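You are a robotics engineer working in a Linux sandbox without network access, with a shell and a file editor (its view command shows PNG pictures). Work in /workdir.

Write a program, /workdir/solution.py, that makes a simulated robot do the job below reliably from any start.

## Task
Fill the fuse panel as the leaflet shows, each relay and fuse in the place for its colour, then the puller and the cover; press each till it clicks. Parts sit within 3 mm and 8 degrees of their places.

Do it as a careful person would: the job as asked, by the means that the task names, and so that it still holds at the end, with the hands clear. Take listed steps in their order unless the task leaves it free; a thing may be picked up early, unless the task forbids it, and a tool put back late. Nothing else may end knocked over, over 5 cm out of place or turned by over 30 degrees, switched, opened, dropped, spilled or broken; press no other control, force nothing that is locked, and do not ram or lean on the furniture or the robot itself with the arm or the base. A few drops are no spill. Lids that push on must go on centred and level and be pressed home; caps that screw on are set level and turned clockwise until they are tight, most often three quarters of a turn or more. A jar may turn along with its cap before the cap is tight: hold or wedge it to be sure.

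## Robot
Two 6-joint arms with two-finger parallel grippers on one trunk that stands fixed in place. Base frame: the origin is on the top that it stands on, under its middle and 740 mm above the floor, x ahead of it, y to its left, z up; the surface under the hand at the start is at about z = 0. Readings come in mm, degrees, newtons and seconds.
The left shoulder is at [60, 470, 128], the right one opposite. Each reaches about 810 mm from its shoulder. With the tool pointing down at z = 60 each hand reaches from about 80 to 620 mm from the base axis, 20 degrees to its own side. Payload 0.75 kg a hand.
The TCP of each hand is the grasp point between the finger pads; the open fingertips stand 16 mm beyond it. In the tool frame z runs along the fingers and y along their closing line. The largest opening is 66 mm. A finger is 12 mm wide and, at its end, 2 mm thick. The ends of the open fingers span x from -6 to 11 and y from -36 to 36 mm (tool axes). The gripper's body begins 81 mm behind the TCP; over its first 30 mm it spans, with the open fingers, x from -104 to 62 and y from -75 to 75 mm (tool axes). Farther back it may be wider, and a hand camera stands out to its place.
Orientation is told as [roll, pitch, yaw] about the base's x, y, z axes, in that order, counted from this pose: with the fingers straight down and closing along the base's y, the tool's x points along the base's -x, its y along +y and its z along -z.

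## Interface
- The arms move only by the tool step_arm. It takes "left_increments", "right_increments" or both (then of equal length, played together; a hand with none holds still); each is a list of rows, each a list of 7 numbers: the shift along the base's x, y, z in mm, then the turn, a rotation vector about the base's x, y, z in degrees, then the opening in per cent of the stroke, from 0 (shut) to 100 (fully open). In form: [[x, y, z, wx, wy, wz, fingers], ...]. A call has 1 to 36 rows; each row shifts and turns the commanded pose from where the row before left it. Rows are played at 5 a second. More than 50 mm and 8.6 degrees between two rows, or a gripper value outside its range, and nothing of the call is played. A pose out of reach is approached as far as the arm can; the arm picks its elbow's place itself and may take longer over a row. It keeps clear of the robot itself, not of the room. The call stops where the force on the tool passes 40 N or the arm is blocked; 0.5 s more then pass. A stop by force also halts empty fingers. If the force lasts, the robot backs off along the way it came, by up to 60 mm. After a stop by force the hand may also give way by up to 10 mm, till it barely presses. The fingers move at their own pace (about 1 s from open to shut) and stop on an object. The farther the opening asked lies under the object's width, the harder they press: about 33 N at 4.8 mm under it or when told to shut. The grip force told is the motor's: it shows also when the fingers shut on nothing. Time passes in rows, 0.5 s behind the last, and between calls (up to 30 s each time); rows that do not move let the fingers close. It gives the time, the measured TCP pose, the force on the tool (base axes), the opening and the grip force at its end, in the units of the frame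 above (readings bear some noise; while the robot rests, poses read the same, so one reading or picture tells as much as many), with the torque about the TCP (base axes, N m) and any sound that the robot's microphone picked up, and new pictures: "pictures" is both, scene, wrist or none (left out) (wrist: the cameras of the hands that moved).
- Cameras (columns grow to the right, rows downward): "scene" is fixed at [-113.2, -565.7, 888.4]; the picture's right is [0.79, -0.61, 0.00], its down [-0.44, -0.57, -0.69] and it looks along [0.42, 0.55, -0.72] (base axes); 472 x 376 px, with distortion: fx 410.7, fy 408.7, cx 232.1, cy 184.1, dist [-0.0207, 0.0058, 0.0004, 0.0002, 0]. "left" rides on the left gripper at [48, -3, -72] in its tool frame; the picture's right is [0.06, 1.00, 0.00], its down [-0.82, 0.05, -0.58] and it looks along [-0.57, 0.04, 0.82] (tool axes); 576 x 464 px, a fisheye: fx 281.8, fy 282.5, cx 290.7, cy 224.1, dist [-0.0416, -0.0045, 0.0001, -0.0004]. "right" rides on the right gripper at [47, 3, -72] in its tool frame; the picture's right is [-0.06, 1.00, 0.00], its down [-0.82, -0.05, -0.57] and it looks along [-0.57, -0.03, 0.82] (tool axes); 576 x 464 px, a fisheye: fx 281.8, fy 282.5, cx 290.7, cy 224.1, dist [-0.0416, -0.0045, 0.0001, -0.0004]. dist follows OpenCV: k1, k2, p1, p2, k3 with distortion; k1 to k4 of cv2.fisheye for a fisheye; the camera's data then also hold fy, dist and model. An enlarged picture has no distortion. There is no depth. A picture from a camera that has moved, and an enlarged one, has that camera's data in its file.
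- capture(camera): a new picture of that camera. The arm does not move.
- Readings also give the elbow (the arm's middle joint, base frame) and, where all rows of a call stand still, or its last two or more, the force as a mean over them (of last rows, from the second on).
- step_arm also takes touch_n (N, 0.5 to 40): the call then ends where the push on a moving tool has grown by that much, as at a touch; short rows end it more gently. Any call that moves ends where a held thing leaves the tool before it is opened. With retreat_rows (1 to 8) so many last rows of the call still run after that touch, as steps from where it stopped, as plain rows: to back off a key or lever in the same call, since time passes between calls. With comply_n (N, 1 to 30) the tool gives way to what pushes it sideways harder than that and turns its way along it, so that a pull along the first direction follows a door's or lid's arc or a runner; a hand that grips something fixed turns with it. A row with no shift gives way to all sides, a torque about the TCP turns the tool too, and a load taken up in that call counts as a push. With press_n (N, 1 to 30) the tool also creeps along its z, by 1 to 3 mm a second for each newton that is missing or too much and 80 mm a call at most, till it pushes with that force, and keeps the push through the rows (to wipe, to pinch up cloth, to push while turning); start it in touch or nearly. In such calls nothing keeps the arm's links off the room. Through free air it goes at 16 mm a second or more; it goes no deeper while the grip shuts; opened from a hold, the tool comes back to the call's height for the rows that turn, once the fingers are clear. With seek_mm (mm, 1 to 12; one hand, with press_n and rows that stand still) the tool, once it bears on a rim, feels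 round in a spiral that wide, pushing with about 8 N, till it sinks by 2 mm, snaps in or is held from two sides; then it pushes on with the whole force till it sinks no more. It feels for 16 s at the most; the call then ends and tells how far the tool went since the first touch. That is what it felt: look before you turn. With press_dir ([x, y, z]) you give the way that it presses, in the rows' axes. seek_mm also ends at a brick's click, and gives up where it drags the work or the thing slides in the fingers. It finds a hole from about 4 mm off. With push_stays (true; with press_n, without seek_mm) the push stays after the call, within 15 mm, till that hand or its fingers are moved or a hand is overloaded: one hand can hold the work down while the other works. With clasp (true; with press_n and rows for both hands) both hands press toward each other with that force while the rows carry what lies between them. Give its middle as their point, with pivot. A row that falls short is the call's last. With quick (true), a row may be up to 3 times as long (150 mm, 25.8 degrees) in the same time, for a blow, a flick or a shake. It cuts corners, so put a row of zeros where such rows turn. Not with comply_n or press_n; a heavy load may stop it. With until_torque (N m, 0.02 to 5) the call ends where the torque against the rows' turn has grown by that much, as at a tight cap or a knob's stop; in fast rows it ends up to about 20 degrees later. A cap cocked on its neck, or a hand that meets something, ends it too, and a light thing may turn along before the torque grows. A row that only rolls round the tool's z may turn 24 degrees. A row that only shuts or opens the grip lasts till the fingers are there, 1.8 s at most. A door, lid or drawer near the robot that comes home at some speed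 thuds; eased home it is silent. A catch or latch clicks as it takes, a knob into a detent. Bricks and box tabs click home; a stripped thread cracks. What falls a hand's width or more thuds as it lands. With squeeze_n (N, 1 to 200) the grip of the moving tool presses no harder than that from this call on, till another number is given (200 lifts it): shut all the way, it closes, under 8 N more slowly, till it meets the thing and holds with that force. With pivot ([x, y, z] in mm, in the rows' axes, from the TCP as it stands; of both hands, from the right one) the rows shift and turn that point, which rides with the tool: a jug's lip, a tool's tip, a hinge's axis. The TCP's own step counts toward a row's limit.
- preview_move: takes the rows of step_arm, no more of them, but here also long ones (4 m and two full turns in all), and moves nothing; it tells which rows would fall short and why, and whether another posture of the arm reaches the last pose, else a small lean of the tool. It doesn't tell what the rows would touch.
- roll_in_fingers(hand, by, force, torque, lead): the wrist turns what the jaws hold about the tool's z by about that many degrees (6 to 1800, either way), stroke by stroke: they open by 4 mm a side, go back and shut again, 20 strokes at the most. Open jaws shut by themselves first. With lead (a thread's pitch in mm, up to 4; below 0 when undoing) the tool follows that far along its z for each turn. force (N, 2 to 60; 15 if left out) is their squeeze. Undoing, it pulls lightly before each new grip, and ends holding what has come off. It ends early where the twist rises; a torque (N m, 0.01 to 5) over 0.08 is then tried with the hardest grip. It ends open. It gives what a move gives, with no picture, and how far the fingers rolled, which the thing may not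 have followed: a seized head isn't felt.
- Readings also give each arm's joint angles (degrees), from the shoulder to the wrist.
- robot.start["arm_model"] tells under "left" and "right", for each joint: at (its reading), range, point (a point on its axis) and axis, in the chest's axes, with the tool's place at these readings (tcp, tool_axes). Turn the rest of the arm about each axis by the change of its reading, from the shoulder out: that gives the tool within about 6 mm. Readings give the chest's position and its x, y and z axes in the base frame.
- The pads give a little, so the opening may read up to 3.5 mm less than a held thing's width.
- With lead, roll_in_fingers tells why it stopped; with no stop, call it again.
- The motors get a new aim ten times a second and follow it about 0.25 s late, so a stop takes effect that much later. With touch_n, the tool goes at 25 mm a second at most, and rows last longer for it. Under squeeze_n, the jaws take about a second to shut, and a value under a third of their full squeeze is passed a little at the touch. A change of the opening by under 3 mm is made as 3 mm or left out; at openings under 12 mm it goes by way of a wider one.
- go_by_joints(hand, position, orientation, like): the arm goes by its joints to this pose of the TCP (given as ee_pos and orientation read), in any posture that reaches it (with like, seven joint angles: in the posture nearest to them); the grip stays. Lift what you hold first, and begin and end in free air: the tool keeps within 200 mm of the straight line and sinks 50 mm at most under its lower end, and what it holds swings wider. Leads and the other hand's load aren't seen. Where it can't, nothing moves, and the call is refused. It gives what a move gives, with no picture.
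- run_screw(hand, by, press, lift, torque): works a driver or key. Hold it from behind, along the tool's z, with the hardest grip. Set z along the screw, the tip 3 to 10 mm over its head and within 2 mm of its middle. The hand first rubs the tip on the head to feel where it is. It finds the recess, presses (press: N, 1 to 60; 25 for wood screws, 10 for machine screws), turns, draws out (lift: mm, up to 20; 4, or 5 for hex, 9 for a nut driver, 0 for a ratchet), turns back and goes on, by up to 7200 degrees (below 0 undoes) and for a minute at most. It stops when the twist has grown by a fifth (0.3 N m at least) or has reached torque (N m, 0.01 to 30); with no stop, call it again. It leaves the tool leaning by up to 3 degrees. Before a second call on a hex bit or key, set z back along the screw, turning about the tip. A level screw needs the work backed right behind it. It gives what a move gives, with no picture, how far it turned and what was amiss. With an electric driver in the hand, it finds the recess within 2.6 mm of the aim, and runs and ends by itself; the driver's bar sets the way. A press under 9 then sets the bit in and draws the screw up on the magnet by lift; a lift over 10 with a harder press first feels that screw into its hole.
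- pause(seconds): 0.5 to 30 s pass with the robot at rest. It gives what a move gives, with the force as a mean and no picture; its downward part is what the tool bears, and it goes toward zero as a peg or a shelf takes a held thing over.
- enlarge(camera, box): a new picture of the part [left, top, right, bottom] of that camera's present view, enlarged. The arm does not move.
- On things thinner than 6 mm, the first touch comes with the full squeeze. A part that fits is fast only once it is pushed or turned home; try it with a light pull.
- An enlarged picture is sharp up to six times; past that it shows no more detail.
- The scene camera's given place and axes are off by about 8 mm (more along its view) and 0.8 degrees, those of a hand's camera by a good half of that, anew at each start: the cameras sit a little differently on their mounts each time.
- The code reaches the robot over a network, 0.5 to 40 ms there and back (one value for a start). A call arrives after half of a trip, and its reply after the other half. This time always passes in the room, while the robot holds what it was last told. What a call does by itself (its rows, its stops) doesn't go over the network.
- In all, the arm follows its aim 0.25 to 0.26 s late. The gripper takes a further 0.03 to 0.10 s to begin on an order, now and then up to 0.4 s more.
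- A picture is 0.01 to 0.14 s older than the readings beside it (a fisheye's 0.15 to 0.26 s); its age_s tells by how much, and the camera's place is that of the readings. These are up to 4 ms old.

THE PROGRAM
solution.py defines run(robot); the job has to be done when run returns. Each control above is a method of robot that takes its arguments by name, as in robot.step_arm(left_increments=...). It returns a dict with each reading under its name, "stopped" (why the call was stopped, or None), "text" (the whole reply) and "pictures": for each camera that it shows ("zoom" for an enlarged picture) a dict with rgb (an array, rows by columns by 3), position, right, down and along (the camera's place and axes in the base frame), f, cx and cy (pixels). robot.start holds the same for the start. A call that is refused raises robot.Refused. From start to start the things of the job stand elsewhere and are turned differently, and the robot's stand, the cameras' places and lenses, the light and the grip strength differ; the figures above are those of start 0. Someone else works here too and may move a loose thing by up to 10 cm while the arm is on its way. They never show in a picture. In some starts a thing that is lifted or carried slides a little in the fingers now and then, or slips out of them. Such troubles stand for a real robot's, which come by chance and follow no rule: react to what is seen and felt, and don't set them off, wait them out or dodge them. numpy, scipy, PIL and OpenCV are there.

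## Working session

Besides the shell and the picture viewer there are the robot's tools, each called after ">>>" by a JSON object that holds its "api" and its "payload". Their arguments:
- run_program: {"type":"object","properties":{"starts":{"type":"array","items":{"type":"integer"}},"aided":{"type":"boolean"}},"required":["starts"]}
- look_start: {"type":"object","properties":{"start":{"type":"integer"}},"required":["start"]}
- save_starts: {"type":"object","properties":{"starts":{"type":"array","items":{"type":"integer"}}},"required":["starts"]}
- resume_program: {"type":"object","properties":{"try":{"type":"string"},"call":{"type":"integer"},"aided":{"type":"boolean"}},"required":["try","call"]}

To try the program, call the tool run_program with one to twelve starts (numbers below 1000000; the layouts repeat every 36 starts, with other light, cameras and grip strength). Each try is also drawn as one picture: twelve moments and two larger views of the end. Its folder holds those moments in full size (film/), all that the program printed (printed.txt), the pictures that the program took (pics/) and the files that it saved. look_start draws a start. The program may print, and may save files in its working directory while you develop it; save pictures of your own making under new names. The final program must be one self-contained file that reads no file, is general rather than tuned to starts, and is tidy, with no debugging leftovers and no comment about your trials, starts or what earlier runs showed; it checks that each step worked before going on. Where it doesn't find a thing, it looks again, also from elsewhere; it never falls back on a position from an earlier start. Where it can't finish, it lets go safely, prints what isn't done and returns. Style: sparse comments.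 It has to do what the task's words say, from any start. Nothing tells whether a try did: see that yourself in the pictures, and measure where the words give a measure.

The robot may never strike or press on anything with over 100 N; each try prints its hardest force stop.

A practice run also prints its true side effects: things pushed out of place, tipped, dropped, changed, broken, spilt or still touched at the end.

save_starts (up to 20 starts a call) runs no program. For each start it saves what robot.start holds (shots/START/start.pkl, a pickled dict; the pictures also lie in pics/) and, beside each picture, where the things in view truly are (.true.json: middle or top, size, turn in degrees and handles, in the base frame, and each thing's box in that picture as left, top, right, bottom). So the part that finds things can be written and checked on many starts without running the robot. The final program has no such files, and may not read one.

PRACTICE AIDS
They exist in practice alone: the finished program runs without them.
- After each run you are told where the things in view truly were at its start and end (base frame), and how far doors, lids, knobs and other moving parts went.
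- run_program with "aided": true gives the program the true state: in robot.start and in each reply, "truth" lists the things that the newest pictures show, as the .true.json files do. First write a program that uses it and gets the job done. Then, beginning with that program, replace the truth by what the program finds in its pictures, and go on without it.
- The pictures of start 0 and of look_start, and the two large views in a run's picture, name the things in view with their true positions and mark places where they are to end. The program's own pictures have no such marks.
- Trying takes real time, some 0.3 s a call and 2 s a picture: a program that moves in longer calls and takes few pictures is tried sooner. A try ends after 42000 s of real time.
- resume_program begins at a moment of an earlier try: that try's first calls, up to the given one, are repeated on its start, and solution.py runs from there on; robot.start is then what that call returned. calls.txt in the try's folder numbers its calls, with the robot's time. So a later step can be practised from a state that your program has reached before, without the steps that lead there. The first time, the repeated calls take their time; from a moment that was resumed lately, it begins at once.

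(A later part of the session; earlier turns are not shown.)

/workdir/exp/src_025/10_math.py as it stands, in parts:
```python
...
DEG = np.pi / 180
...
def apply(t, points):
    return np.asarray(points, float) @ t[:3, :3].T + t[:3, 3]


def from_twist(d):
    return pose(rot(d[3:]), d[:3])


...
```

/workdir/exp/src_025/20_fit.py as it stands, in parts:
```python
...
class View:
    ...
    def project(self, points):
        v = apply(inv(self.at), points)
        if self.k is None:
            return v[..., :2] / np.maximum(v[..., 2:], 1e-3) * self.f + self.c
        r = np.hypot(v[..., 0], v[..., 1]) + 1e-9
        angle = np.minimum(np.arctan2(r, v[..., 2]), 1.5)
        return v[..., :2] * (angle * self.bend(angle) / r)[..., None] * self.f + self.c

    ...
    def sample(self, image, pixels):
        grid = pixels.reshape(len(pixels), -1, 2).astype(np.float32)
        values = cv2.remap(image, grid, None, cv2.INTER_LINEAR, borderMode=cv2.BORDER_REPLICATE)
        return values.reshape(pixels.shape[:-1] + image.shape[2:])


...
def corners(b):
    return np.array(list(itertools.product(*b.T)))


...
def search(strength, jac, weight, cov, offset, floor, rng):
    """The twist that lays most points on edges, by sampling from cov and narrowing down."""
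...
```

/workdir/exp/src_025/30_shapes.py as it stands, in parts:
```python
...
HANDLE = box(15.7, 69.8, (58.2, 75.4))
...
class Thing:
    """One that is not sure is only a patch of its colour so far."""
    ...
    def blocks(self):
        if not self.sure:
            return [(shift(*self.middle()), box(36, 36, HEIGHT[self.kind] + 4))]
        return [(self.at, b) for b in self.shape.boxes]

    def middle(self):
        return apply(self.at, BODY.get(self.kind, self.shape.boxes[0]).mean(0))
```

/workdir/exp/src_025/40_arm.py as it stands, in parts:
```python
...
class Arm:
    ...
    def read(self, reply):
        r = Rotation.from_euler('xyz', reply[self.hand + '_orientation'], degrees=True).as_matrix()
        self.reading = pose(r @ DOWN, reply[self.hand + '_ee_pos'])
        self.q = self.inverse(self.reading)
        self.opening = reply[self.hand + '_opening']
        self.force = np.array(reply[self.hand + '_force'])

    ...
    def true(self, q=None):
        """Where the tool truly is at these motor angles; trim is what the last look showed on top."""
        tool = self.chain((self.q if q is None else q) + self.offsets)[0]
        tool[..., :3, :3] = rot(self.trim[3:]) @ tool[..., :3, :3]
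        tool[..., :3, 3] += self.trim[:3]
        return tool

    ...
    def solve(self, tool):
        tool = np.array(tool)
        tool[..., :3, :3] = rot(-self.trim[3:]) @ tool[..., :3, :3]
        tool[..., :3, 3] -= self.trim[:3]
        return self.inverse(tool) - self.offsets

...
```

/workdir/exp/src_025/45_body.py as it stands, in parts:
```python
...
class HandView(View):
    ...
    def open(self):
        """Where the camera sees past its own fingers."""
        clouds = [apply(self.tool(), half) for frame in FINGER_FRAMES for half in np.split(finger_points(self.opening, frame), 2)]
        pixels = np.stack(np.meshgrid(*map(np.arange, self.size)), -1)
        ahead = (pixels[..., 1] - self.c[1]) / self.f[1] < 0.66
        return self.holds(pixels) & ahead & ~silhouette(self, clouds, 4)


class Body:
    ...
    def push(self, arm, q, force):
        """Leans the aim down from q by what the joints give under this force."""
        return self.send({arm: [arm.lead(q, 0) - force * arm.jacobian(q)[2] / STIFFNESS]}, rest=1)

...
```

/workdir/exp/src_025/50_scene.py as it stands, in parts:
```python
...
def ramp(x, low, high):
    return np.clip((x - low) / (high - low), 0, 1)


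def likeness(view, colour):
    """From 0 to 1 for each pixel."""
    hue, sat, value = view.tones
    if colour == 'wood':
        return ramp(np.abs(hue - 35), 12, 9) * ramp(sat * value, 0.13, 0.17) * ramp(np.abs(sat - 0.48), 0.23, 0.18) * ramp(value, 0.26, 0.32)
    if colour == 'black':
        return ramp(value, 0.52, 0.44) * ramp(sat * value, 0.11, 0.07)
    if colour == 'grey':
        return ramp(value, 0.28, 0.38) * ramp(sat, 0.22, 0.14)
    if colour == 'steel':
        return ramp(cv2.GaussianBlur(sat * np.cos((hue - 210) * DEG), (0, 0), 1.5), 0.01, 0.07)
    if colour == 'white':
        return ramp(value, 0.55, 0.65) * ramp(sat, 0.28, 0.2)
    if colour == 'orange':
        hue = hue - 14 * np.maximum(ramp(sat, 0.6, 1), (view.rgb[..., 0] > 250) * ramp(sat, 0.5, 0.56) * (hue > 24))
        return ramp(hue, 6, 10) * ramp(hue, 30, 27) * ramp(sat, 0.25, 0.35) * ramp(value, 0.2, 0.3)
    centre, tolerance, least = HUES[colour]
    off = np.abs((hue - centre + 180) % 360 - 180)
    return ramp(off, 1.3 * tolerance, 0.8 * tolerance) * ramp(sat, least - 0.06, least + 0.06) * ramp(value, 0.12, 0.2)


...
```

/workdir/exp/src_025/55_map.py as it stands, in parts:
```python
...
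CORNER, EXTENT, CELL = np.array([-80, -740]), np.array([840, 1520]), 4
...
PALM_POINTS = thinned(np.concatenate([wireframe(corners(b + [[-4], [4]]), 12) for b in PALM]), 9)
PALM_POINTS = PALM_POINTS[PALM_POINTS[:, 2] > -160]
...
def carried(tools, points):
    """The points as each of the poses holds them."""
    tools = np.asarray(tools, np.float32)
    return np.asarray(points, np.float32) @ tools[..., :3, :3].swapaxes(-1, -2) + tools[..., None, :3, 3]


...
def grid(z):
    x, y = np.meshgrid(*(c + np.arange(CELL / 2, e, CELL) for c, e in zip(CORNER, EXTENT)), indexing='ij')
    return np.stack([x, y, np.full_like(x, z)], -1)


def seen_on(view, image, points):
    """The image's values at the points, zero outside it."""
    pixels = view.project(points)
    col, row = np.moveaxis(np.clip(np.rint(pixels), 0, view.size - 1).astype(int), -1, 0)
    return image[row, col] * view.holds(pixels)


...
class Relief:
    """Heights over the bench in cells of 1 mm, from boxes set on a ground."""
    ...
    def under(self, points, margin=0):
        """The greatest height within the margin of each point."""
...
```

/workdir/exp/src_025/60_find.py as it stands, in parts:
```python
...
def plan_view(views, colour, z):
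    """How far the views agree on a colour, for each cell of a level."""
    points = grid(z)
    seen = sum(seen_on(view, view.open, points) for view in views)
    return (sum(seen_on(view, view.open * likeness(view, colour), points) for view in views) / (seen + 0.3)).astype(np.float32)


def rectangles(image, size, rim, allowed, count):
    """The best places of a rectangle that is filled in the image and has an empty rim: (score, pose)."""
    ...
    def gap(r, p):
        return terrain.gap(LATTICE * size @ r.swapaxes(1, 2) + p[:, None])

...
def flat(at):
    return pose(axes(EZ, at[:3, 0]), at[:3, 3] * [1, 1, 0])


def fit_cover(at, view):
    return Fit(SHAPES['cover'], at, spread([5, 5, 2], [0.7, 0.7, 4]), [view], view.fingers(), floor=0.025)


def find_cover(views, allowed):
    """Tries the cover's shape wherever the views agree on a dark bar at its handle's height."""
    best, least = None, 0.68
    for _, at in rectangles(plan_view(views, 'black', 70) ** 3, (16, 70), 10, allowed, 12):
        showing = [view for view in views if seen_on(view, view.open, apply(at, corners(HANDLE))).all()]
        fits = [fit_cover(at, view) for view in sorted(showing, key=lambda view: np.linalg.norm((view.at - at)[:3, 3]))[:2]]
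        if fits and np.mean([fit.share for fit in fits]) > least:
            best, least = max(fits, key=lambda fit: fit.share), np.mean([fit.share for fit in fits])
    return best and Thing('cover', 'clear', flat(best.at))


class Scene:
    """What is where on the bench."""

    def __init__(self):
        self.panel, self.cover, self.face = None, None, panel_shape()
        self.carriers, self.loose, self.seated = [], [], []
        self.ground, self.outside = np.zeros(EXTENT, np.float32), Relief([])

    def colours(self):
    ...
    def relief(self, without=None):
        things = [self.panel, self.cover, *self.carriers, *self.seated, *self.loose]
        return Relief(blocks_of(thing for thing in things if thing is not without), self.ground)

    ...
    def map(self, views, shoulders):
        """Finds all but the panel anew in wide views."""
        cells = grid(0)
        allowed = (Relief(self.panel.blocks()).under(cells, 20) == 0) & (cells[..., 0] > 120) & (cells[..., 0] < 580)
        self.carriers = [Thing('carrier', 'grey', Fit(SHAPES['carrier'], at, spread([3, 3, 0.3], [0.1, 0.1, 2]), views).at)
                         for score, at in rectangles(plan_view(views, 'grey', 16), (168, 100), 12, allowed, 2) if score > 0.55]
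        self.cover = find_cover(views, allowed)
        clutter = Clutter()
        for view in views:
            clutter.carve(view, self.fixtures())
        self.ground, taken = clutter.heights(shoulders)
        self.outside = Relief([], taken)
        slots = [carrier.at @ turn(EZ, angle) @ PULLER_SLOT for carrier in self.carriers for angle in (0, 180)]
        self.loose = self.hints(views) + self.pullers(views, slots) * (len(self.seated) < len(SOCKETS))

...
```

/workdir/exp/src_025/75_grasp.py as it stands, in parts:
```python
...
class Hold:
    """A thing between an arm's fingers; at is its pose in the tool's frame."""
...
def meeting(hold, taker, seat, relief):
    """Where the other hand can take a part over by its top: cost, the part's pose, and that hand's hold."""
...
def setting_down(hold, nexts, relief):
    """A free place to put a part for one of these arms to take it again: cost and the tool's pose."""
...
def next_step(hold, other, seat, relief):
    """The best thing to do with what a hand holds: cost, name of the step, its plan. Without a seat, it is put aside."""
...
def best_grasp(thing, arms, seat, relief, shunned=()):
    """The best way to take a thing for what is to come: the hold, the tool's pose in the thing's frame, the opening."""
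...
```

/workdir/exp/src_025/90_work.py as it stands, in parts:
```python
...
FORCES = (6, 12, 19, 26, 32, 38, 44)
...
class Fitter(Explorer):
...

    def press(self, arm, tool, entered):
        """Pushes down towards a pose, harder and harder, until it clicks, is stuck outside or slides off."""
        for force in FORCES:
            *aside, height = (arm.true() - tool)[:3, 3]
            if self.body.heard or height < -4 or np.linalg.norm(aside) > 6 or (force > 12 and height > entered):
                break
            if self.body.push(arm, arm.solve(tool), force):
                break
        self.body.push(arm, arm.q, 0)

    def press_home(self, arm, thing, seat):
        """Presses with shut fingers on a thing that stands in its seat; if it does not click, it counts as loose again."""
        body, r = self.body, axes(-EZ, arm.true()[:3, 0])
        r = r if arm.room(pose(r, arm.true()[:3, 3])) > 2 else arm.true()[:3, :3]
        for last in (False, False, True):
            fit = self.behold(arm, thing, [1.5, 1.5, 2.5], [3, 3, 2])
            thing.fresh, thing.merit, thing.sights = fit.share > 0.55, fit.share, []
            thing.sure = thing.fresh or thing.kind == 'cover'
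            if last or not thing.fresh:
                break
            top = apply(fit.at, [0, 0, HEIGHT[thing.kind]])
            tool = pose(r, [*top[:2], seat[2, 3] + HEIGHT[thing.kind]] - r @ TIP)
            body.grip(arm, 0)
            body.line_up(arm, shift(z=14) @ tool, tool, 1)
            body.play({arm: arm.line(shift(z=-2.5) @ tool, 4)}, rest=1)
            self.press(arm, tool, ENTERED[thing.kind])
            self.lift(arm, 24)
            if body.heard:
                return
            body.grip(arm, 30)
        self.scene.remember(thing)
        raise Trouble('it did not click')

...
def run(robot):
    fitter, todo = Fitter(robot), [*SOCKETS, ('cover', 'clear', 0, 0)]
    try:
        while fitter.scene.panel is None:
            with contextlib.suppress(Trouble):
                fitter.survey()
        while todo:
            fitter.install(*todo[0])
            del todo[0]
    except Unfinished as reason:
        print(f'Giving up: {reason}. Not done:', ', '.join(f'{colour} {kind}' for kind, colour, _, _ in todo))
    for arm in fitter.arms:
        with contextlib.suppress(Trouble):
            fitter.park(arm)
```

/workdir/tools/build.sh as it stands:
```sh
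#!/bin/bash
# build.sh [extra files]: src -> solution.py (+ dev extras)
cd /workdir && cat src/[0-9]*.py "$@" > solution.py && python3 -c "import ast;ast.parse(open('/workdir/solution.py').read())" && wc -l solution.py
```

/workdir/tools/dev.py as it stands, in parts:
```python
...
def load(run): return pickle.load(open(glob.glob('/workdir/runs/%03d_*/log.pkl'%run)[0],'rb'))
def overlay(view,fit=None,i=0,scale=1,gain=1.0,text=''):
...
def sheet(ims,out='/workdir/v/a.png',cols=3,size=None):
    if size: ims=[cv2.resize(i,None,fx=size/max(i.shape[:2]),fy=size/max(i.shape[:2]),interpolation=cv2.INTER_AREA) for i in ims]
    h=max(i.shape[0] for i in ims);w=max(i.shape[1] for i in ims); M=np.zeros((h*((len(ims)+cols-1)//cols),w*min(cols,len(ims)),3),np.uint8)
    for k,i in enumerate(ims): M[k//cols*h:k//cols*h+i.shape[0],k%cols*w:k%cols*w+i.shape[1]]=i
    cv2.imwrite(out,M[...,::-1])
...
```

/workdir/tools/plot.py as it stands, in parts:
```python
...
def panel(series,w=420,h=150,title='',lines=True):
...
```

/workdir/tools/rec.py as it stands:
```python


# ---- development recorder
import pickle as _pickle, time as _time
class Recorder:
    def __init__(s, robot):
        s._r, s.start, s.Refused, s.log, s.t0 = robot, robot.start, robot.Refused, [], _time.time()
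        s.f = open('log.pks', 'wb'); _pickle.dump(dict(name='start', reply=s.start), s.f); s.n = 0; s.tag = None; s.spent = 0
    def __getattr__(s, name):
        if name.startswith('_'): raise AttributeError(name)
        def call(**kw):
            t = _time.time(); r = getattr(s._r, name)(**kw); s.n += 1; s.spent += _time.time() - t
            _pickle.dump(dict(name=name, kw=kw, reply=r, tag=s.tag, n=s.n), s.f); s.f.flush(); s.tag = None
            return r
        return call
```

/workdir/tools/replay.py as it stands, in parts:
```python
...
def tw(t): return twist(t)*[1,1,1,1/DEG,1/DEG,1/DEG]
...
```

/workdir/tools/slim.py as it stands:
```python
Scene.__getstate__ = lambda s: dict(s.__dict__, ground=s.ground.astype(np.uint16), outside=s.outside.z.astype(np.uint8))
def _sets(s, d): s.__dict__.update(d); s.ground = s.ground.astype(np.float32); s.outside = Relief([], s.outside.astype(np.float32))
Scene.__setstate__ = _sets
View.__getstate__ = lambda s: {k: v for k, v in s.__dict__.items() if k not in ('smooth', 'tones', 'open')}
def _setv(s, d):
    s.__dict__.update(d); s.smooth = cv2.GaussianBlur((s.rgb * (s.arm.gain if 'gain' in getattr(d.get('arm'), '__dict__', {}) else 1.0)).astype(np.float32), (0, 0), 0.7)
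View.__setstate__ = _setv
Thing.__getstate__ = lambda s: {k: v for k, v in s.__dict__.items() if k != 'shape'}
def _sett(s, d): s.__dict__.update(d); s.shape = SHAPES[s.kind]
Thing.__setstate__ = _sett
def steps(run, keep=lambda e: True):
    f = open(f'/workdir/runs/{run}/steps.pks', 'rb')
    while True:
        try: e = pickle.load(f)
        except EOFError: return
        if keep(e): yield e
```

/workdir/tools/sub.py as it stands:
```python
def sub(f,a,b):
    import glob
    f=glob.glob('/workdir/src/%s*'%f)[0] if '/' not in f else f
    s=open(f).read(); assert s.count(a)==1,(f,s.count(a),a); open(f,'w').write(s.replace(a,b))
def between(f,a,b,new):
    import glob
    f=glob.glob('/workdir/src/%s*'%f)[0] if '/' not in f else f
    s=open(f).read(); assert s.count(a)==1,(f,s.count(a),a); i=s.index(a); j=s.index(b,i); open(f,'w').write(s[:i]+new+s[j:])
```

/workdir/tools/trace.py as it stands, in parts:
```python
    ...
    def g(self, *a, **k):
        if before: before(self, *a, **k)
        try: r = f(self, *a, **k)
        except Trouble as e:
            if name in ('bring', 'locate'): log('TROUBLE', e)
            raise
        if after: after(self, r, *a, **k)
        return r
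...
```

```bash
cd /workdir && grep -h -o -E "survey .*cover (None|\[[^]]*\])" runs/02[245]_*/trace.txt | sed -E 's/.*cover/cover/' | sort | uniq -c | sort -rn | head -4; for r in runs/02[245]_*; do echo $r $(grep -m1 -o -E "cover (None|\[[^]]*\])" $r/trace.txt); done; (python3 tools/rerun.py 025_start12 src_025 40 >/dev/null 2>&1; python3 tools/rerun.py 025_start18 src_025 470 > /dev/null 2>&1; ls -la runs/025*/steps.pks)
```

```text
     12 cover None
      1 cover [468.9 437.9  -0.    0.   -0.    3.6]
      1 cover [425.8 434.7  -0.    0.   -0.   42.1]
      1 cover [415.3 409.5  -0.    0.    0.   93.3]
runs/022_start1 cover [367.5 441.5 -0. 0. -0. 48.3]
runs/022_start11 cover [366.5 428.9 -0. 0. 0. 111.7]
runs/022_start13 cover [415.3 409.5 -0. 0. 0. 93.3]
runs/022_start2 cover None
runs/022_start3 cover None
runs/022_start4 cover [468.9 437.9 -0. 0. -0. 3.6]
runs/024_start10 cover [363.2 425. -0. 0. 0. 89.3]
runs/024_start5 cover [389.1 451.7 -0. 0. -0. 129.3]
runs/024_start6 cover [394.7 487.1 0. 0. 0. 143. ]
runs/024_start7 cover [346.1 486.6 -0. -0. 0. 176.4]
runs/024_start8 cover [355. 419.3 -0. 0. 0. 177.1]
runs/024_start9 cover None
runs/025_start12 cover None
runs/025_start14 cover [425.8 434.7 -0. 0. -0. 42.1]
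runs/025_start17 cover [308.2 544.9 -0. 0. 0. 81.3]
runs/025_start18 cover None
runs/025_start19 cover [321.1 498.9 -0. 0. -0. 168.7]
runs/025_start9 cover None
-rw-r--r-- 1 agent agent  30478596 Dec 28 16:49 runs/025_start12/steps.pks
-rw-r--r-- 1 agent agent 157927872 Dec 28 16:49 runs/025_start18/steps.pks
```

```bash
cd /workdir && for r in runs/025_*; do echo $r $(grep -B1 -A0 "push 0 " $r/trace.txt | grep -v "push 0" | grep snap | sed -E 's/.*push ([0-9]+) \[ *[-0-9.]+ +[-0-9.]+ +([-0-9.]+) .*/\1:\2/' | tr '\n' ' '); done; cat tools/rerun.py
```

```text
runs/025_start12 32:-0.4 32:0.6 32:-0.3 32:-0.5 32:-1.3 19:-0.4 26:-0.2 26:-0.6 26:-0.6 32:0.8 19:0.3 12:2.3 26:-0.6 19:-0.2
runs/025_start14 26:-0.8 26:0.5 26:-0.4 26:-0.7 26:-0.6 19:-0.1 19:-0.1 26:0.2 26:-0.6 19:-0.1 19:-0.1 19:-0.3 19:0.1 12:-0.1 32:-0.6
runs/025_start17 26:-0. 26:0.2 26:-0.5 26:-0.8 32:-1.1 19:-0.1 19:-0.3 19:1.3 19:-0.3 26:-0.4 12:0.9 26:-0.9 26:-1. 19:-2.3 26:0.1
runs/025_start18 26:-0.3 26:0.1 32:-0.4 38:-1.2 38:-0.4 19:0.3 26:0.7 19:0.4 19:0.5 12:1.7 19:0.7 26:0.4 26:0.1 12:-0.1 19:-0.3
runs/025_start19 26:-0.7 26:1.4 26:-0.2 26:-0.5 26:-0.4 26:-0.2 32:-0.4 26:2.1 19:-0.3 26:-0.2 19:0.2 19:0.4 19:1.6 12:1.2 32:-0.3
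runs/025_start9 26:-0.6 26:-0. 26:-0.2 32:-0.7 32:-1. 19:0.6 19:-0.3 26:0.2 26:-0.4 19:0.7 19:0.2 19:-0.5 32:-1. 12:0.2 26:-0.3
"""rerun.py RUN SRC [last call]: replays a recorded run with its own sources; dumps the inputs of map/update/pick to RUN/steps.pks"""
import sys, glob, pickle, copy
run_, src = sys.argv[1:3]; last = int(sys.argv[3]) if len(sys.argv) > 3 else 1e9
for _f in sorted(glob.glob(f'/workdir/exp/{src}/[0-9]*.py')): exec(compile(open(_f).read(), _f, 'exec'))
class Done(Exception): pass
class Replay:
    class Refused(Exception): pass
    def __init__(s): s.f = open(f'/workdir/runs/{run_}/log.pks', 'rb'); s.start = pickle.load(s.f)['reply']; s.n = 0; s.next = None
    def __getattr__(s, name):
        def call(**kw):
            try: e = s.next or pickle.load(s.f)
            except Exception: raise Done()
            s.next = None
            if e['name'] != name and name == 'go_by_joints': s.next = e; raise s.Refused()
            assert e['name'] == name, (e['n'], e['name'], name)
            s.n = e['n']
            if s.n > last: raise Done()
            return e['reply']
        return call
R = Replay(); out = open(f'/workdir/runs/{run_}/steps.pks', 'wb')
exec(open('/workdir/tools/slim.py').read())
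def hook(cls, name):
    f = getattr(cls, name)
    def g(self, *a):
        pickle.dump(dict(n=R.n, name=name, scene=getattr(self, 'scene', self), args=a, arms=getattr(self, 'arms', None)), out); out.flush()
        return f(self, *a)
    setattr(cls, name, g)
hook(Scene, 'map'); hook(Scene, 'update')
_b = Fitter.bring
def _bring(self, thing, seat, *a):
    pickle.dump(dict(n=R.n, name='bring', scene=self.scene, args=(thing, seat), arms=self.arms), out); out.flush(); return _b(self, thing, seat, *a)
Fitter.bring = _bring
try: run(R)
except Done: pass
print('replayed to', R.n)
```

```bash
cd /workdir && for r in 022_start2 022_start3; do ls exp | grep -c src_022; done; cat > exp/k1.py <<'EOF'
exec(open('/workdir/tools/replay.py').read())
ims=[]
TR={'025_start12':(256,390,-113),'025_start18':(293,338,0),'024_start9':(315,441,-139)}
for run,(x,y,a) in TR.items():
    e=next(steps(run,lambda e:e['name']=='map')); s=e['scene']; V=e['args'][0]
    pv=plan_view(V,'black',70)**3
    cells=grid(0); allowed=(Relief(s.panel.blocks()).under(cells,20)==0)&(cells[...,0]>120)&(cells[...,0]<580)
    R=rectangles(pv,(16,70),10,allowed,12)
    print(run,[(round(float(sc),2),at[:2,3].round().tolist(),round(tw(at)[5])) for sc,at in R[:5]])
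    at=min(R,key=lambda r:np.linalg.norm(r[1][:2,3]-[x,y]))[1]
    showing=[v for v in V if seen_on(v,v.open,apply(at,corners(HANDLE))).all()]
    showing=sorted(showing,key=lambda v:np.linalg.norm((v.at-at)[:3,3]))
    for v in showing[:3]:
        f=fit_cover(at,v); print('  ',v.at[:3,3].round(),'%.2f'%f.share,f.count,tw(f.at)); ims.append(overlay(v,f,text='%s %.2f'%(run,f.share)))
    for k in range(3-len(showing[:3])): ims.append(np.zeros((464,576,3),np.uint8))
sheet(ims,'/workdir/v/a.jpg',3,480)
EOF
python3 exp/k1.py
```

```text
1
1
025_start12 [(0.6, [542.0, -174.0], 0), (0.44, [546.0, -122.0], 176), (0.36, [366.0, -434.0], 56), (0.34, [562.0, -610.0], 36), (0.3, [146.0, 430.0], 16)]
   [139. 308. 358.] 0.46 245 [149.47 426.18  -1.    -0.15  -0.1   19.23]
   [133.  82. 353.] 0.49 304 [142.55 419.98  -1.01   0.35   0.05  17.95]
025_start18 [(0.55, [494.0, -190.0], 176), (0.49, [498.0, -138.0], 176), (0.38, [502.0, -606.0], 32), (0.34, [294.0, -446.0], 0), (0.3, [270.0, 522.0], 92)]
   [141. 303. 372.] 0.40 202 [123.75 378.3    0.1    0.2    0.07 135.6 ]
   [135.  82. 366.] 0.46 279 [121.54 379.79   0.39  -0.41   0.53 136.16]
024_start9 [(0.61, [558.0, -150.0], 4), (0.48, [558.0, -98.0], 4), (0.4, [342.0, -398.0], 16), (0.33, [562.0, -566.0], 36), (0.32, [546.0, -658.0], 40)]
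   [272. -34. 236.] 0.45 269 [361.37 563.89  -2.55  -0.45   0.11  91.79]
```

View /workdir/v/a.jpg

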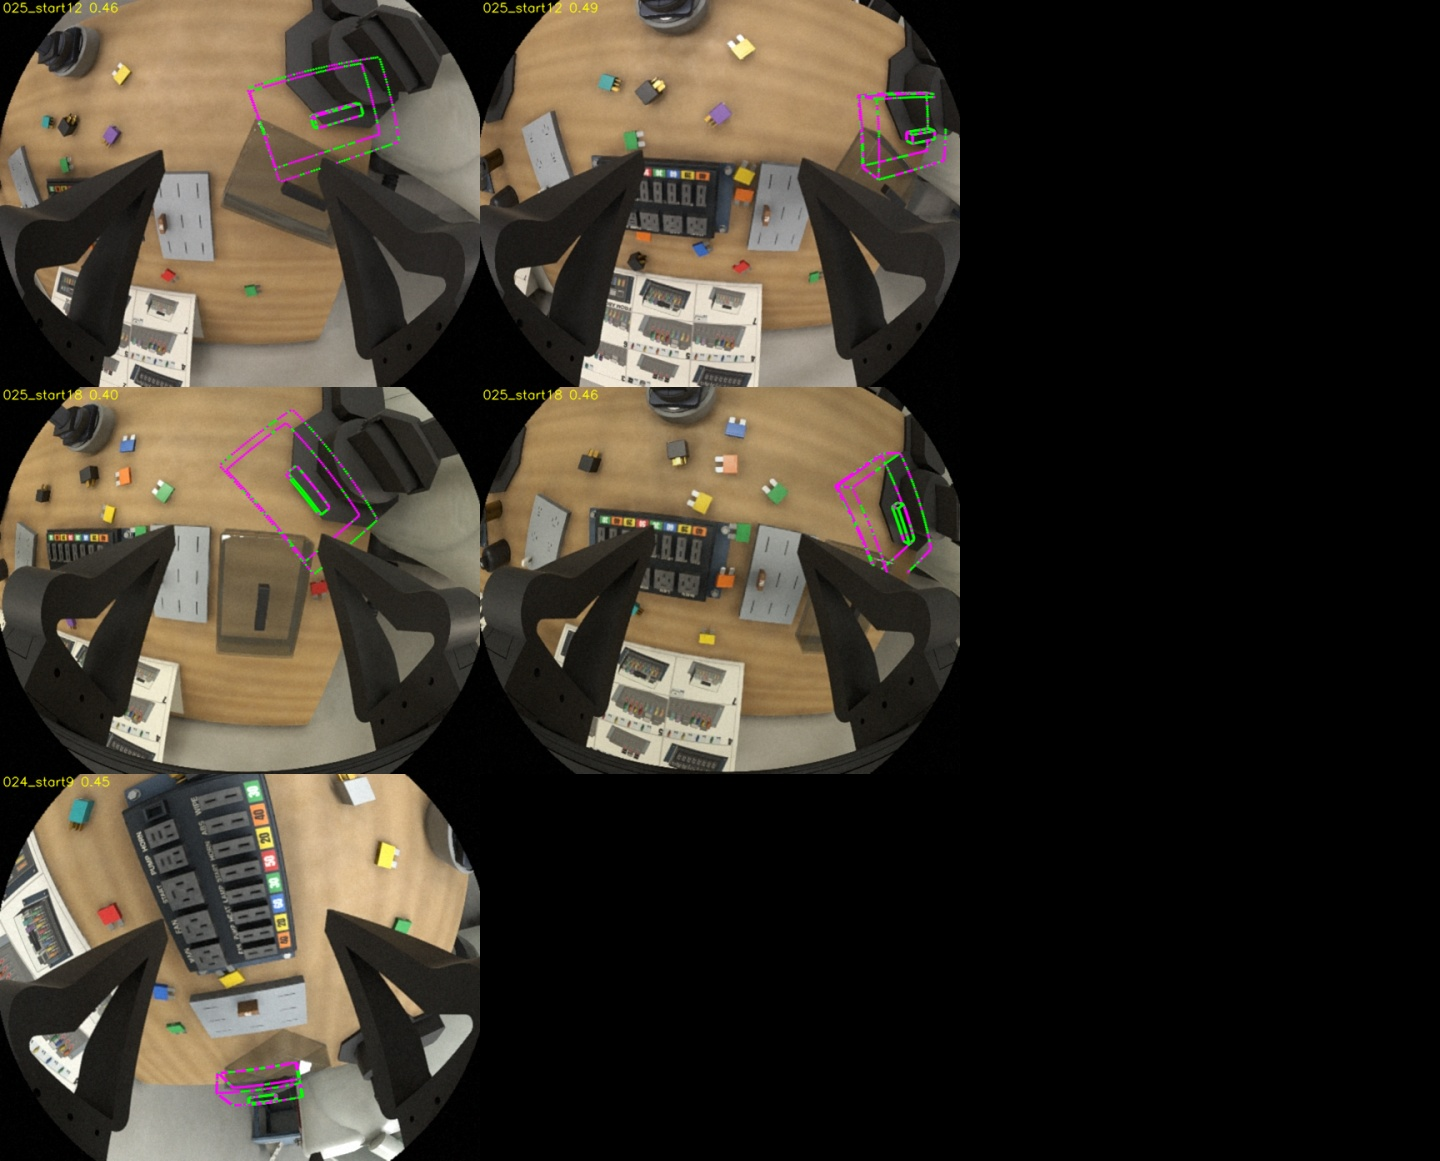

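```bash
cd /workdir && cat > exp/k2.py <<'EOF'
exec(open('/workdir/tools/replay.py').read())
ims=[]
TR={'025_start12':(256,390,-113),'025_start18':(293,338,0),'024_start9':(315,441,-139)}
for run,(x,y,a) in TR.items():
    e=next(steps(run,lambda e:e['name']=='map')); s=e['scene']; V=e['args'][0]
    P=np.stack(np.meshgrid(np.arange(x-130,x+130),np.arange(y-130,y+130),70,indexing='ij'),-1)[:,:,0].astype(float)
    good=[v for v in V if seen_on(v,v.open,np.array([x,y,70.]))]
    print(run,len(good),[v.at[:3,3].round().tolist() for v in good])
    good=sorted(good,key=lambda v:np.linalg.norm(v.at[:3,3]-[x,y,70]))[:4]
    for v in good:
        im=v.sample(v.rgb,v.project(P)).copy(); L=seen_on(v,likeness(v,'black'),P); im[...,1]=np.where(L>.5,160,im[...,1]); im[~seen_on(v,v.open,P).astype(bool)]//=3; ims.append(im)
    ims+=[np.zeros((260,260,3),np.uint8)]*(4-len(good))
    pv=plan_view(V,'black',70); i,j=((P[...,:2]-CORNER)//CELL).astype(int).transpose(2,0,1); ims.append(np.repeat((pv[i,j]*255).astype(np.uint8)[...,None],3,-1))
sheet(ims,'/workdir/v/a.jpg',5)
EOF
python3 exp/k2.py | cut -c1-300
```

```text
025_start12 5 [[327.0, 463.0, 354.0], [139.0, 308.0, 358.0], [350.0, 311.0, 353.0], [133.0, 82.0, 353.0], [273.0, -89.0, 245.0]]
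025_start18 5 [[326.0, 457.0, 366.0], [141.0, 303.0, 372.0], [352.0, 308.0, 368.0], [318.0, 156.0, 330.0], [219.0, -93.0, 231.0]]
024_start9 5 [[322.0, 463.0, 365.0], [140.0, 312.0, 367.0], [346.0, 315.0, 362.0], [279.0, 44.0, 254.0], [272.0, -34.0, 236.0]]
```

View /workdir/v/a.jpg

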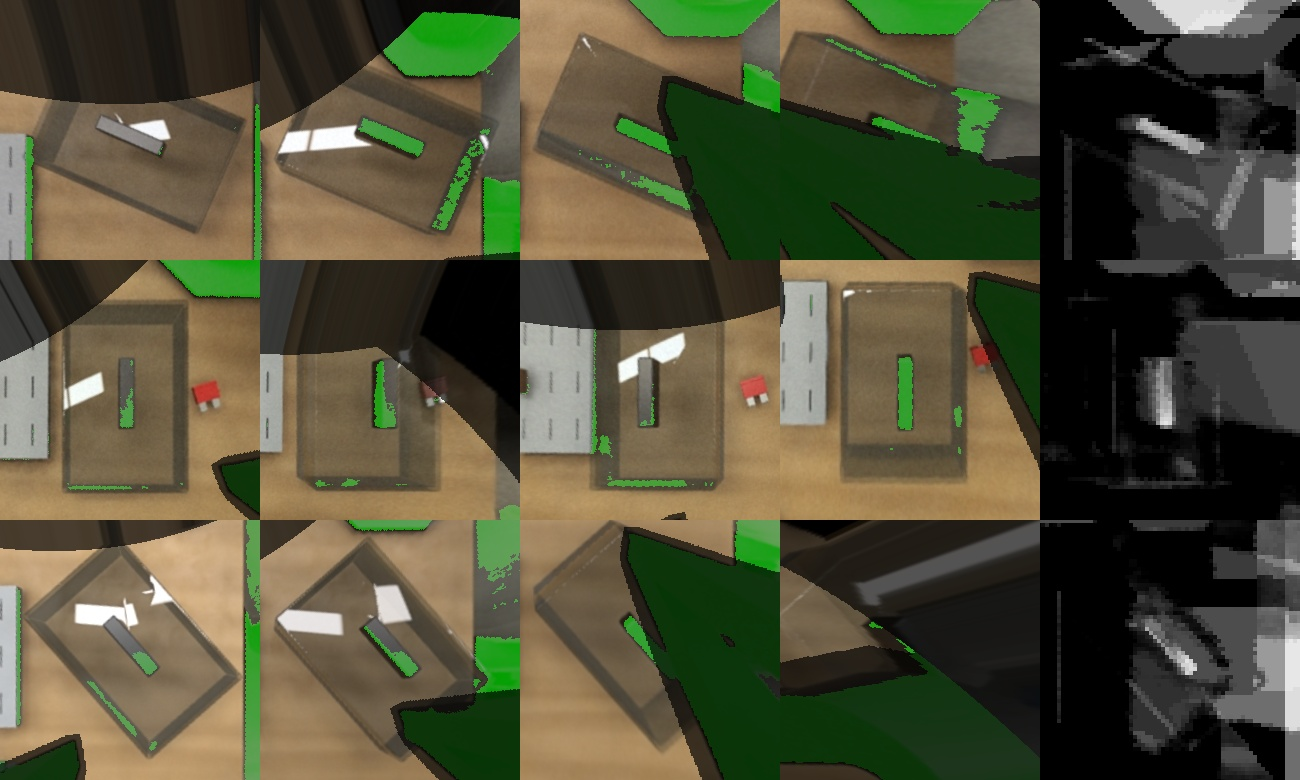

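```bash
cd /workdir && ls -d exp/src_*; for r in runs/022_* runs/024_start8 runs/025_start{9,14,17,19}; do b=$(basename $r); [ -f $r/steps.pks ] || python3 tools/rerun.py $b src_${b:0:3} 36 2>&1 | tail -1; done; cat > exp/k3.py <<'EOF'
exec(open('/workdir/tools/replay.py').read())
import json
def truth_cover(s):
    for f in glob.glob(f'/workdir/shots/{s}/pics/*.true.json'):
        j=json.load(open(f))
        for t in (j if isinstance(j,list) else j.get('things',j)):
            if t['name']=='panel cover': return t
for f in sorted(glob.glob('/workdir/runs/02*/steps.pks')):
    run=f.split('/')[-2]; t=truth_cover(int(run.split('start')[1]))
    for e in steps(run):
        if e['n']>190: break
        if e['name']!='map': continue
        s=e['scene']; t0=time.time(); s.map(*e['args']); dt=time.time()-t0
        print(run,e['n'],t and t['centre'][:2], s.cover and (s.cover.at[:2,3]-t['centre'][:2],'%.1f %.2f'%((tw(s.cover.at)[5]-t['yaw']+90+90)%180-90,s.cover.merit)),'%.1fs'%dt,flush=True)
        if run!='024_start9': break
EOF
cat > exp/p1.py <<'EOF'
exec(open('/workdir/tools/sub.py').read())
sub('50',"""    if colour == 'steel':
""","""    if colour == 'dull':
        return np.maximum(likeness(view, 'black'), ramp(sat, 0.22, 0.14) * ramp(value, 0.95, 0.8))
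    if colour == 'steel':
""")
between('60',"def find_cover(","class Scene:",'''def find_cover(views, allowed):
    """Tries the cover's shape wherever the views show a colourless bar at its handle's height over the bench."""
    best, least = None, 0.66
    allowed = allowed & (cv2.blur(plan_view(views, 'wood', 0), (25, 25)) > 0.4)
    for _, at in rectangles(plan_view(views, 'dull', 72), (16, 70), 10, allowed, 10):
        showing = [view for view in views if seen_on(view, view.open, apply(at, corners(HANDLE))).all()]
        fits = [fit_cover(at, view) for view in sorted(showing, key=lambda view: np.linalg.norm((view.at - at)[:3, 3]))[:3]]
        fits = sorted(fits, key=lambda fit: -fit.share)[:2]
        if fits and np.mean([fit.share for fit in fits]) > least:
            best, least = Thing('cover', 'clear', flat(fits[0].at)), np.mean([fit.share for fit in fits])
            best.merit = least
    return best


''')
EOF
python3 exp/p1.py; python3 exp/k3.py
```

```text
exp/src_022
exp/src_024
exp/src_025
replayed to 37
replayed to 37
replayed to 37
replayed to 37
replayed to 37
replayed to 37
replayed to 37
replayed to 37
replayed to 37
replayed to 37
replayed to 37
022_start1 32 [366.0, 440.0] (array([1.46, 1.46]), '0.3 0.92') 4.3s
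022_start11 32 [366.0, 430.0] (array([ 0.48, -1.11]), '-0.3 0.93') 4.2s
022_start13 32 [417.0, 414.0] (array([-1.76, -4.53]), '-0.7 0.87') 4.2s
022_start2 32 [327.0, 481.0] (array([ 1.85, -1.64]), '-0.5 0.84') 4.1s
022_start3 32 [310.0, 465.0] (array([-5.09,  2.23]), '-0.0 0.93') 4.3s
022_start4 32 [471.0, 438.0] (array([-0.6 ,  0.87]), '0.0 0.89') 4.5s
024_start10 32 [363.0, 425.0] (array([ 0.22, -0.02]), '0.3 0.94') 4.3s
024_start5 32 [384.0, 448.0] (array([5.09, 3.7 ]), '0.3 0.90') 4.2s
024_start6 32 [388.0, 494.0] (array([ 6.67, -6.9 ]), '-1.0 0.92') 4.5s
024_start7 32 [356.0, 486.0] (array([-9.92,  0.57]), '0.4 0.92') 4.2s
024_start8 32 [349.0, 419.0] (array([5.99, 0.29]), '0.1 0.90') 4.1s
024_start9 32 [315.0, 441.0] (array([-4.21,  1.  ]), '0.4 0.89') 4.3s
024_start9 158 [315.0, 441.0] (array([-3.48,  1.33]), '0.5 0.95') 2.8s
024_start9 176 [315.0, 441.0] (array([-3.98,  1.58]), '0.3 0.88') 2.8s
025_start12 32 [256.0, 390.0] (array([5.44, 0.8 ]), '-0.6 0.90') 4.0s
025_start14 32 [424.0, 436.0] (array([ 0.73, -0.91]), '0.1 0.87') 4.3s
025_start17 32 [316.0, 543.0] (array([-7.75,  1.86]), '0.3 0.87') 4.5s
025_start18 32 [293.0, 338.0] (array([ 3.59, -4.04]), '0.1 0.96') 4.2s
025_start19 32 [321.0, 495.0] (array([0.07, 3.94]), '0.7 0.94') 4.2s
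025_start9 32 [315.0, 441.0] (array([-5.03,  1.54]), '0.5 0.89') 4.1s
```

```bash
cd /workdir && cat > exp/p1.py <<'EOF'
exec(open('/workdir/tools/sub.py').read())
sub('60',"self.cover = find_cover(views, allowed)","self.cover = find_cover(views, allowed) or self.cover")
sub('90',"""        while fitter.scene.panel is None:
""","""        while fitter.scene.panel is None or (fitter.scene.cover is None and fitter.surveys < 3):
""")
between('90',"    def press(self, arm","    def press_home(",'''    def press(self, arm, tool, entered):
        """Pushes down towards a pose, harder and harder, until it has clicked and is home, is stuck outside or slides off."""
        for force in FORCES:
            *aside, height = (arm.true() - tool)[:3, 3]
            home = self.body.heard and force > (26 if height < 1.5 else 32)
            if home or height < -4 or np.linalg.norm(aside) > 6 or (force > 12 and height > entered):
                break
            if self.body.push(arm, arm.solve(tool), force):
                break
        self.body.push(arm, arm.q, 0)

''')
EOF
python3 exp/p1.py; cat > exp/k4.py <<'EOF'
exec(open('/workdir/tools/replay.py').read())
for e in steps('025_start18',lambda e:e['name']=='bring' and e['n'] in (423,)):
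    s=e['scene']; th,seat=e['args']; arms=e['arms']
    c,plan=best_grasp(th,arms,seat,s.relief(th),th.shunned); hold=plan[0]; R=s.relief(th)
    print(c,hold.arm.hand,tw(hold.at),[(str(t),t.middle().round().tolist()) for t in s.loose])
    for d in ([0,0,0,0,0,0],[.2,.4,-.3,-1.1,-.2,.1],[.2,.3,1,-1.4,0,.2]):
        h=Hold(hold.arm,th,hold.at@from_twist(np.array(d)*[1,1,1,DEG,DEG,DEG])); other=arms[hold.arm is arms[0]]
        print(next_step(h,other,seat,R)[:2],meeting(h,other,seat,R)[0],setting_down(h,arms,R)[0],setting_down(h,[other],R)[0])
    im=np.clip(R.z*4,0,255).astype(np.uint8)[:640,340:1240]; cv2.imwrite('/workdir/v/a.jpg',im[::-1,::-1])
    break
EOF
python3 exp/k4.py
```

```text
7.1705370668327 left [  9.21   0.    16.69 -83.74 -83.74  58.63] [('black cube', [315.0, 340.0, 20.0]), ('orange fuse', [295.0, 114.0, 6.0]), ('brown fuse', [279.0, 171.0, 21.0]), ('yellow fuse', [424.0, 97.0, 5.0]), ('red fuse', [284.0, 436.0, 5.0]), ('white puller', [227.0, -220.0, 25.0]), ('white puller', [309.0, -315.0, 25.0]), ('white puller', [333.0, 160.0, 25.0]), ('white puller', [224.0, 221.0, 25.0]), ('green fuse', [139.0, 166.0, 4.0]), ('green fuse', [210.0, 123.0, 4.0]), ('blue fuse', [55.0, 86.0, 4.0])]
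(np.float64(6.200170470856034), 'set down') inf 0.7001704708560341 0.7001704708560341
(inf, 'seat') inf inf inf
(inf, 'seat') inf inf inf
```

View /workdir/v/a.jpg

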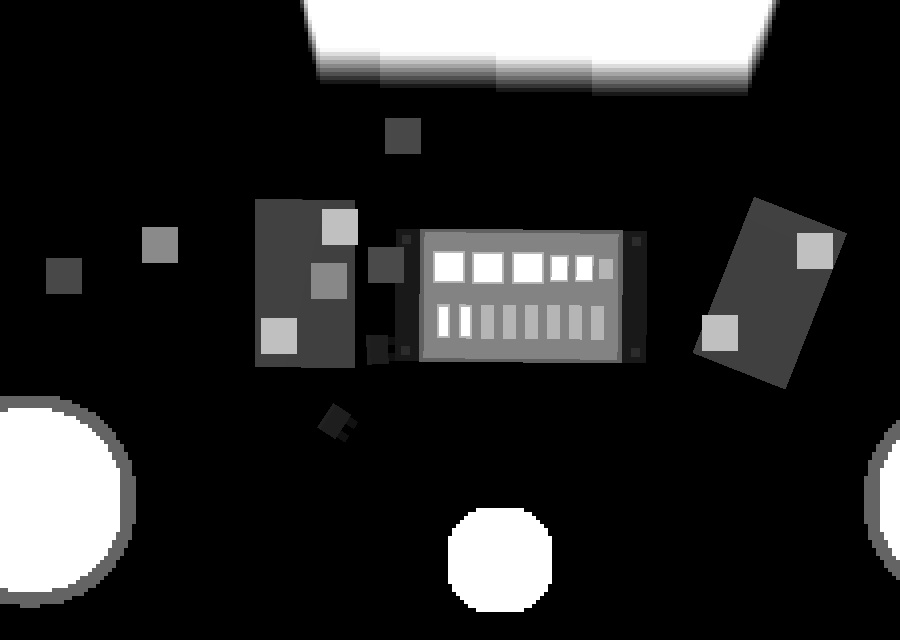

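```bash
cd /workdir && cat > exp/p1.py <<'EOF'
exec(open('/workdir/tools/sub.py').read())
between('75',"    for k in np.argsort(cost, None)[:30]:","def next_step(",'''    tools, cost = tools[cost < 100], cost[cost < 100]
    for batch in np.array_split(np.argsort(cost), len(cost) // 50 + 1):
        for k in batch[relief.gap(carried(tools[batch], PALM_POINTS), 8) > 6]:
            return cost[k], tools[k]
    return np.inf, None


''')
EOF
python3 exp/p1.py; python3 exp/k4.py | tail -3; cat > exp/s5.py <<'EOF'
import re,glob,numpy as np
np.set_printoptions(precision=1,suppress=True,linewidth=160)
R={}
num=lambda s:[float(x) for x in re.findall(r'-?\d+\.?\d*',s)]
for f in sorted(glob.glob('/workdir/runs/02[4-9]_*/trace.txt')+glob.glob('/workdir/runs/03*/trace.txt')):
    L=open(f).read().split('\n')
    for i,l in enumerate(L):
        m=re.search(r'pick (\w+)\[(.*?)\](\S+) (\w+) axis (\d) open\+(\d+) tilt (\d+) skew (\d+)',l)
        if not m: continue
        p=num(m[2]); beh=g=None
        for k in L[i+1:i+7]:
            if 'behold' in k: beh=num(k.split('[')[2])
            if 'grip' in k: g=num(k.split('] ',1)[1])
            if 'look_in_hand' in k and beh and g:
                d=num(k.split('[')[2]); key='fuse' if p[2]<=5 and m[5]=='0' else 'other'
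                R.setdefault(key,[]).append([*d,*beh[:3],g[-1]]); break
            if 'TROUBLE' in k: print(f.split('/')[-2],l[:90],k[:60]); break
for k,v in R.items(): print(k,len(v)); print(np.percentile(v,[0,5,50,95,100],axis=0))
EOF
python3 exp/s5.py | grep -v start10
```

```text
(np.float64(6.200170470856034), 'set down') inf 0.7001704708560341 0.7001704708560341
(np.float64(6.3641126239109465), 'set down') inf 0.8641126239109463 0.8641126239109463
(np.float64(6.362324914943225), 'set down') inf 0.8623249149432252 0.8623249149432252
024_start6 [417]   pick blue[178, -2, 4]0.90 right axis 0 open+10 tilt 0 skew 0 [421] TROUBLE it does not lie as expected
024_start8 [642]   pick green[150, 341, 4]0.90 left axis 0 open+15 tilt 0 skew 15 [646] TROUBLE something is in the way of the left hand
024_start8 [651]   pick green[149, 337, 4]0.97 left axis 0 open+10 tilt 20 skew 0 [656] TROUBLE something is in the way of the left hand
024_start9 [37]   pick black[180, -266, 14]0.91 right axis 0 open+10 tilt 0 skew 0 [39] TROUBLE it does not lie as expected
025_start17 [37]   pick black[335, -5, 14]0.81 right axis 0 open+10 tilt 0 skew 0 [39] TROUBLE it does not lie as expected
025_start18 [459]   pick blue[56, 91, 4]0.87 left axis 0 open+10 tilt 10 skew 0 [467] TROUBLE the fingers missed it
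025_start18 [571]   pick red[282, 437, 4]1.00 left axis 0 open+10 tilt 0 skew 0 [582] TROUBLE the left hand was stopped: stopped in row 2 (l
other 107
[[ -2.   -7.2  -4.4 -11.1  -4.9  -7.8  -4.5  -4.5  -5.2   0. ]
 [ -0.7  -2.4  -1.7  -3.   -1.3  -1.6  -1.6  -2.3  -1.8   1.5]
 [  0.   -0.4   0.1   0.1   0.    0.   -0.1   0.2   0.2   5.1]
 [  0.6   1.2   1.5   2.5   1.1   1.    1.4   1.8   2.2   9.6]
 [  6.1   1.9   2.9   6.8   4.2   7.6   2.8   4.3   4.6  14.2]]
fuse 117
[[-0.5 -3.3 -3.4 -4.5 -3.3 -1.3 -3.2 -3.4 -3.5 -0.3]
 [-0.2 -1.1 -1.7 -3.3 -0.6 -0.7 -1.7 -2.4 -2.5  2.2]
 [ 0.   0.1  0.3  0.2  0.   0.   0.1  0.   0.3  7.1]
 [ 0.3  1.2  1.9  4.6  0.6  0.8  1.6  4.3  2.7 16.9]
 [ 0.7  3.   4.8  7.2  1.6  1.8  2.6  5.9  5.7 32.6]]
```

```bash
cd /workdir && cp -r src exp/src_026 && tools/build.sh tools/rec.py tools/trace.py && python3 -c "import ast;ast.parse(open('solution.py').read())"; rm -f runs/020*/log.pks runs/021*/log.pks
```

```text
2249 solution.py
```

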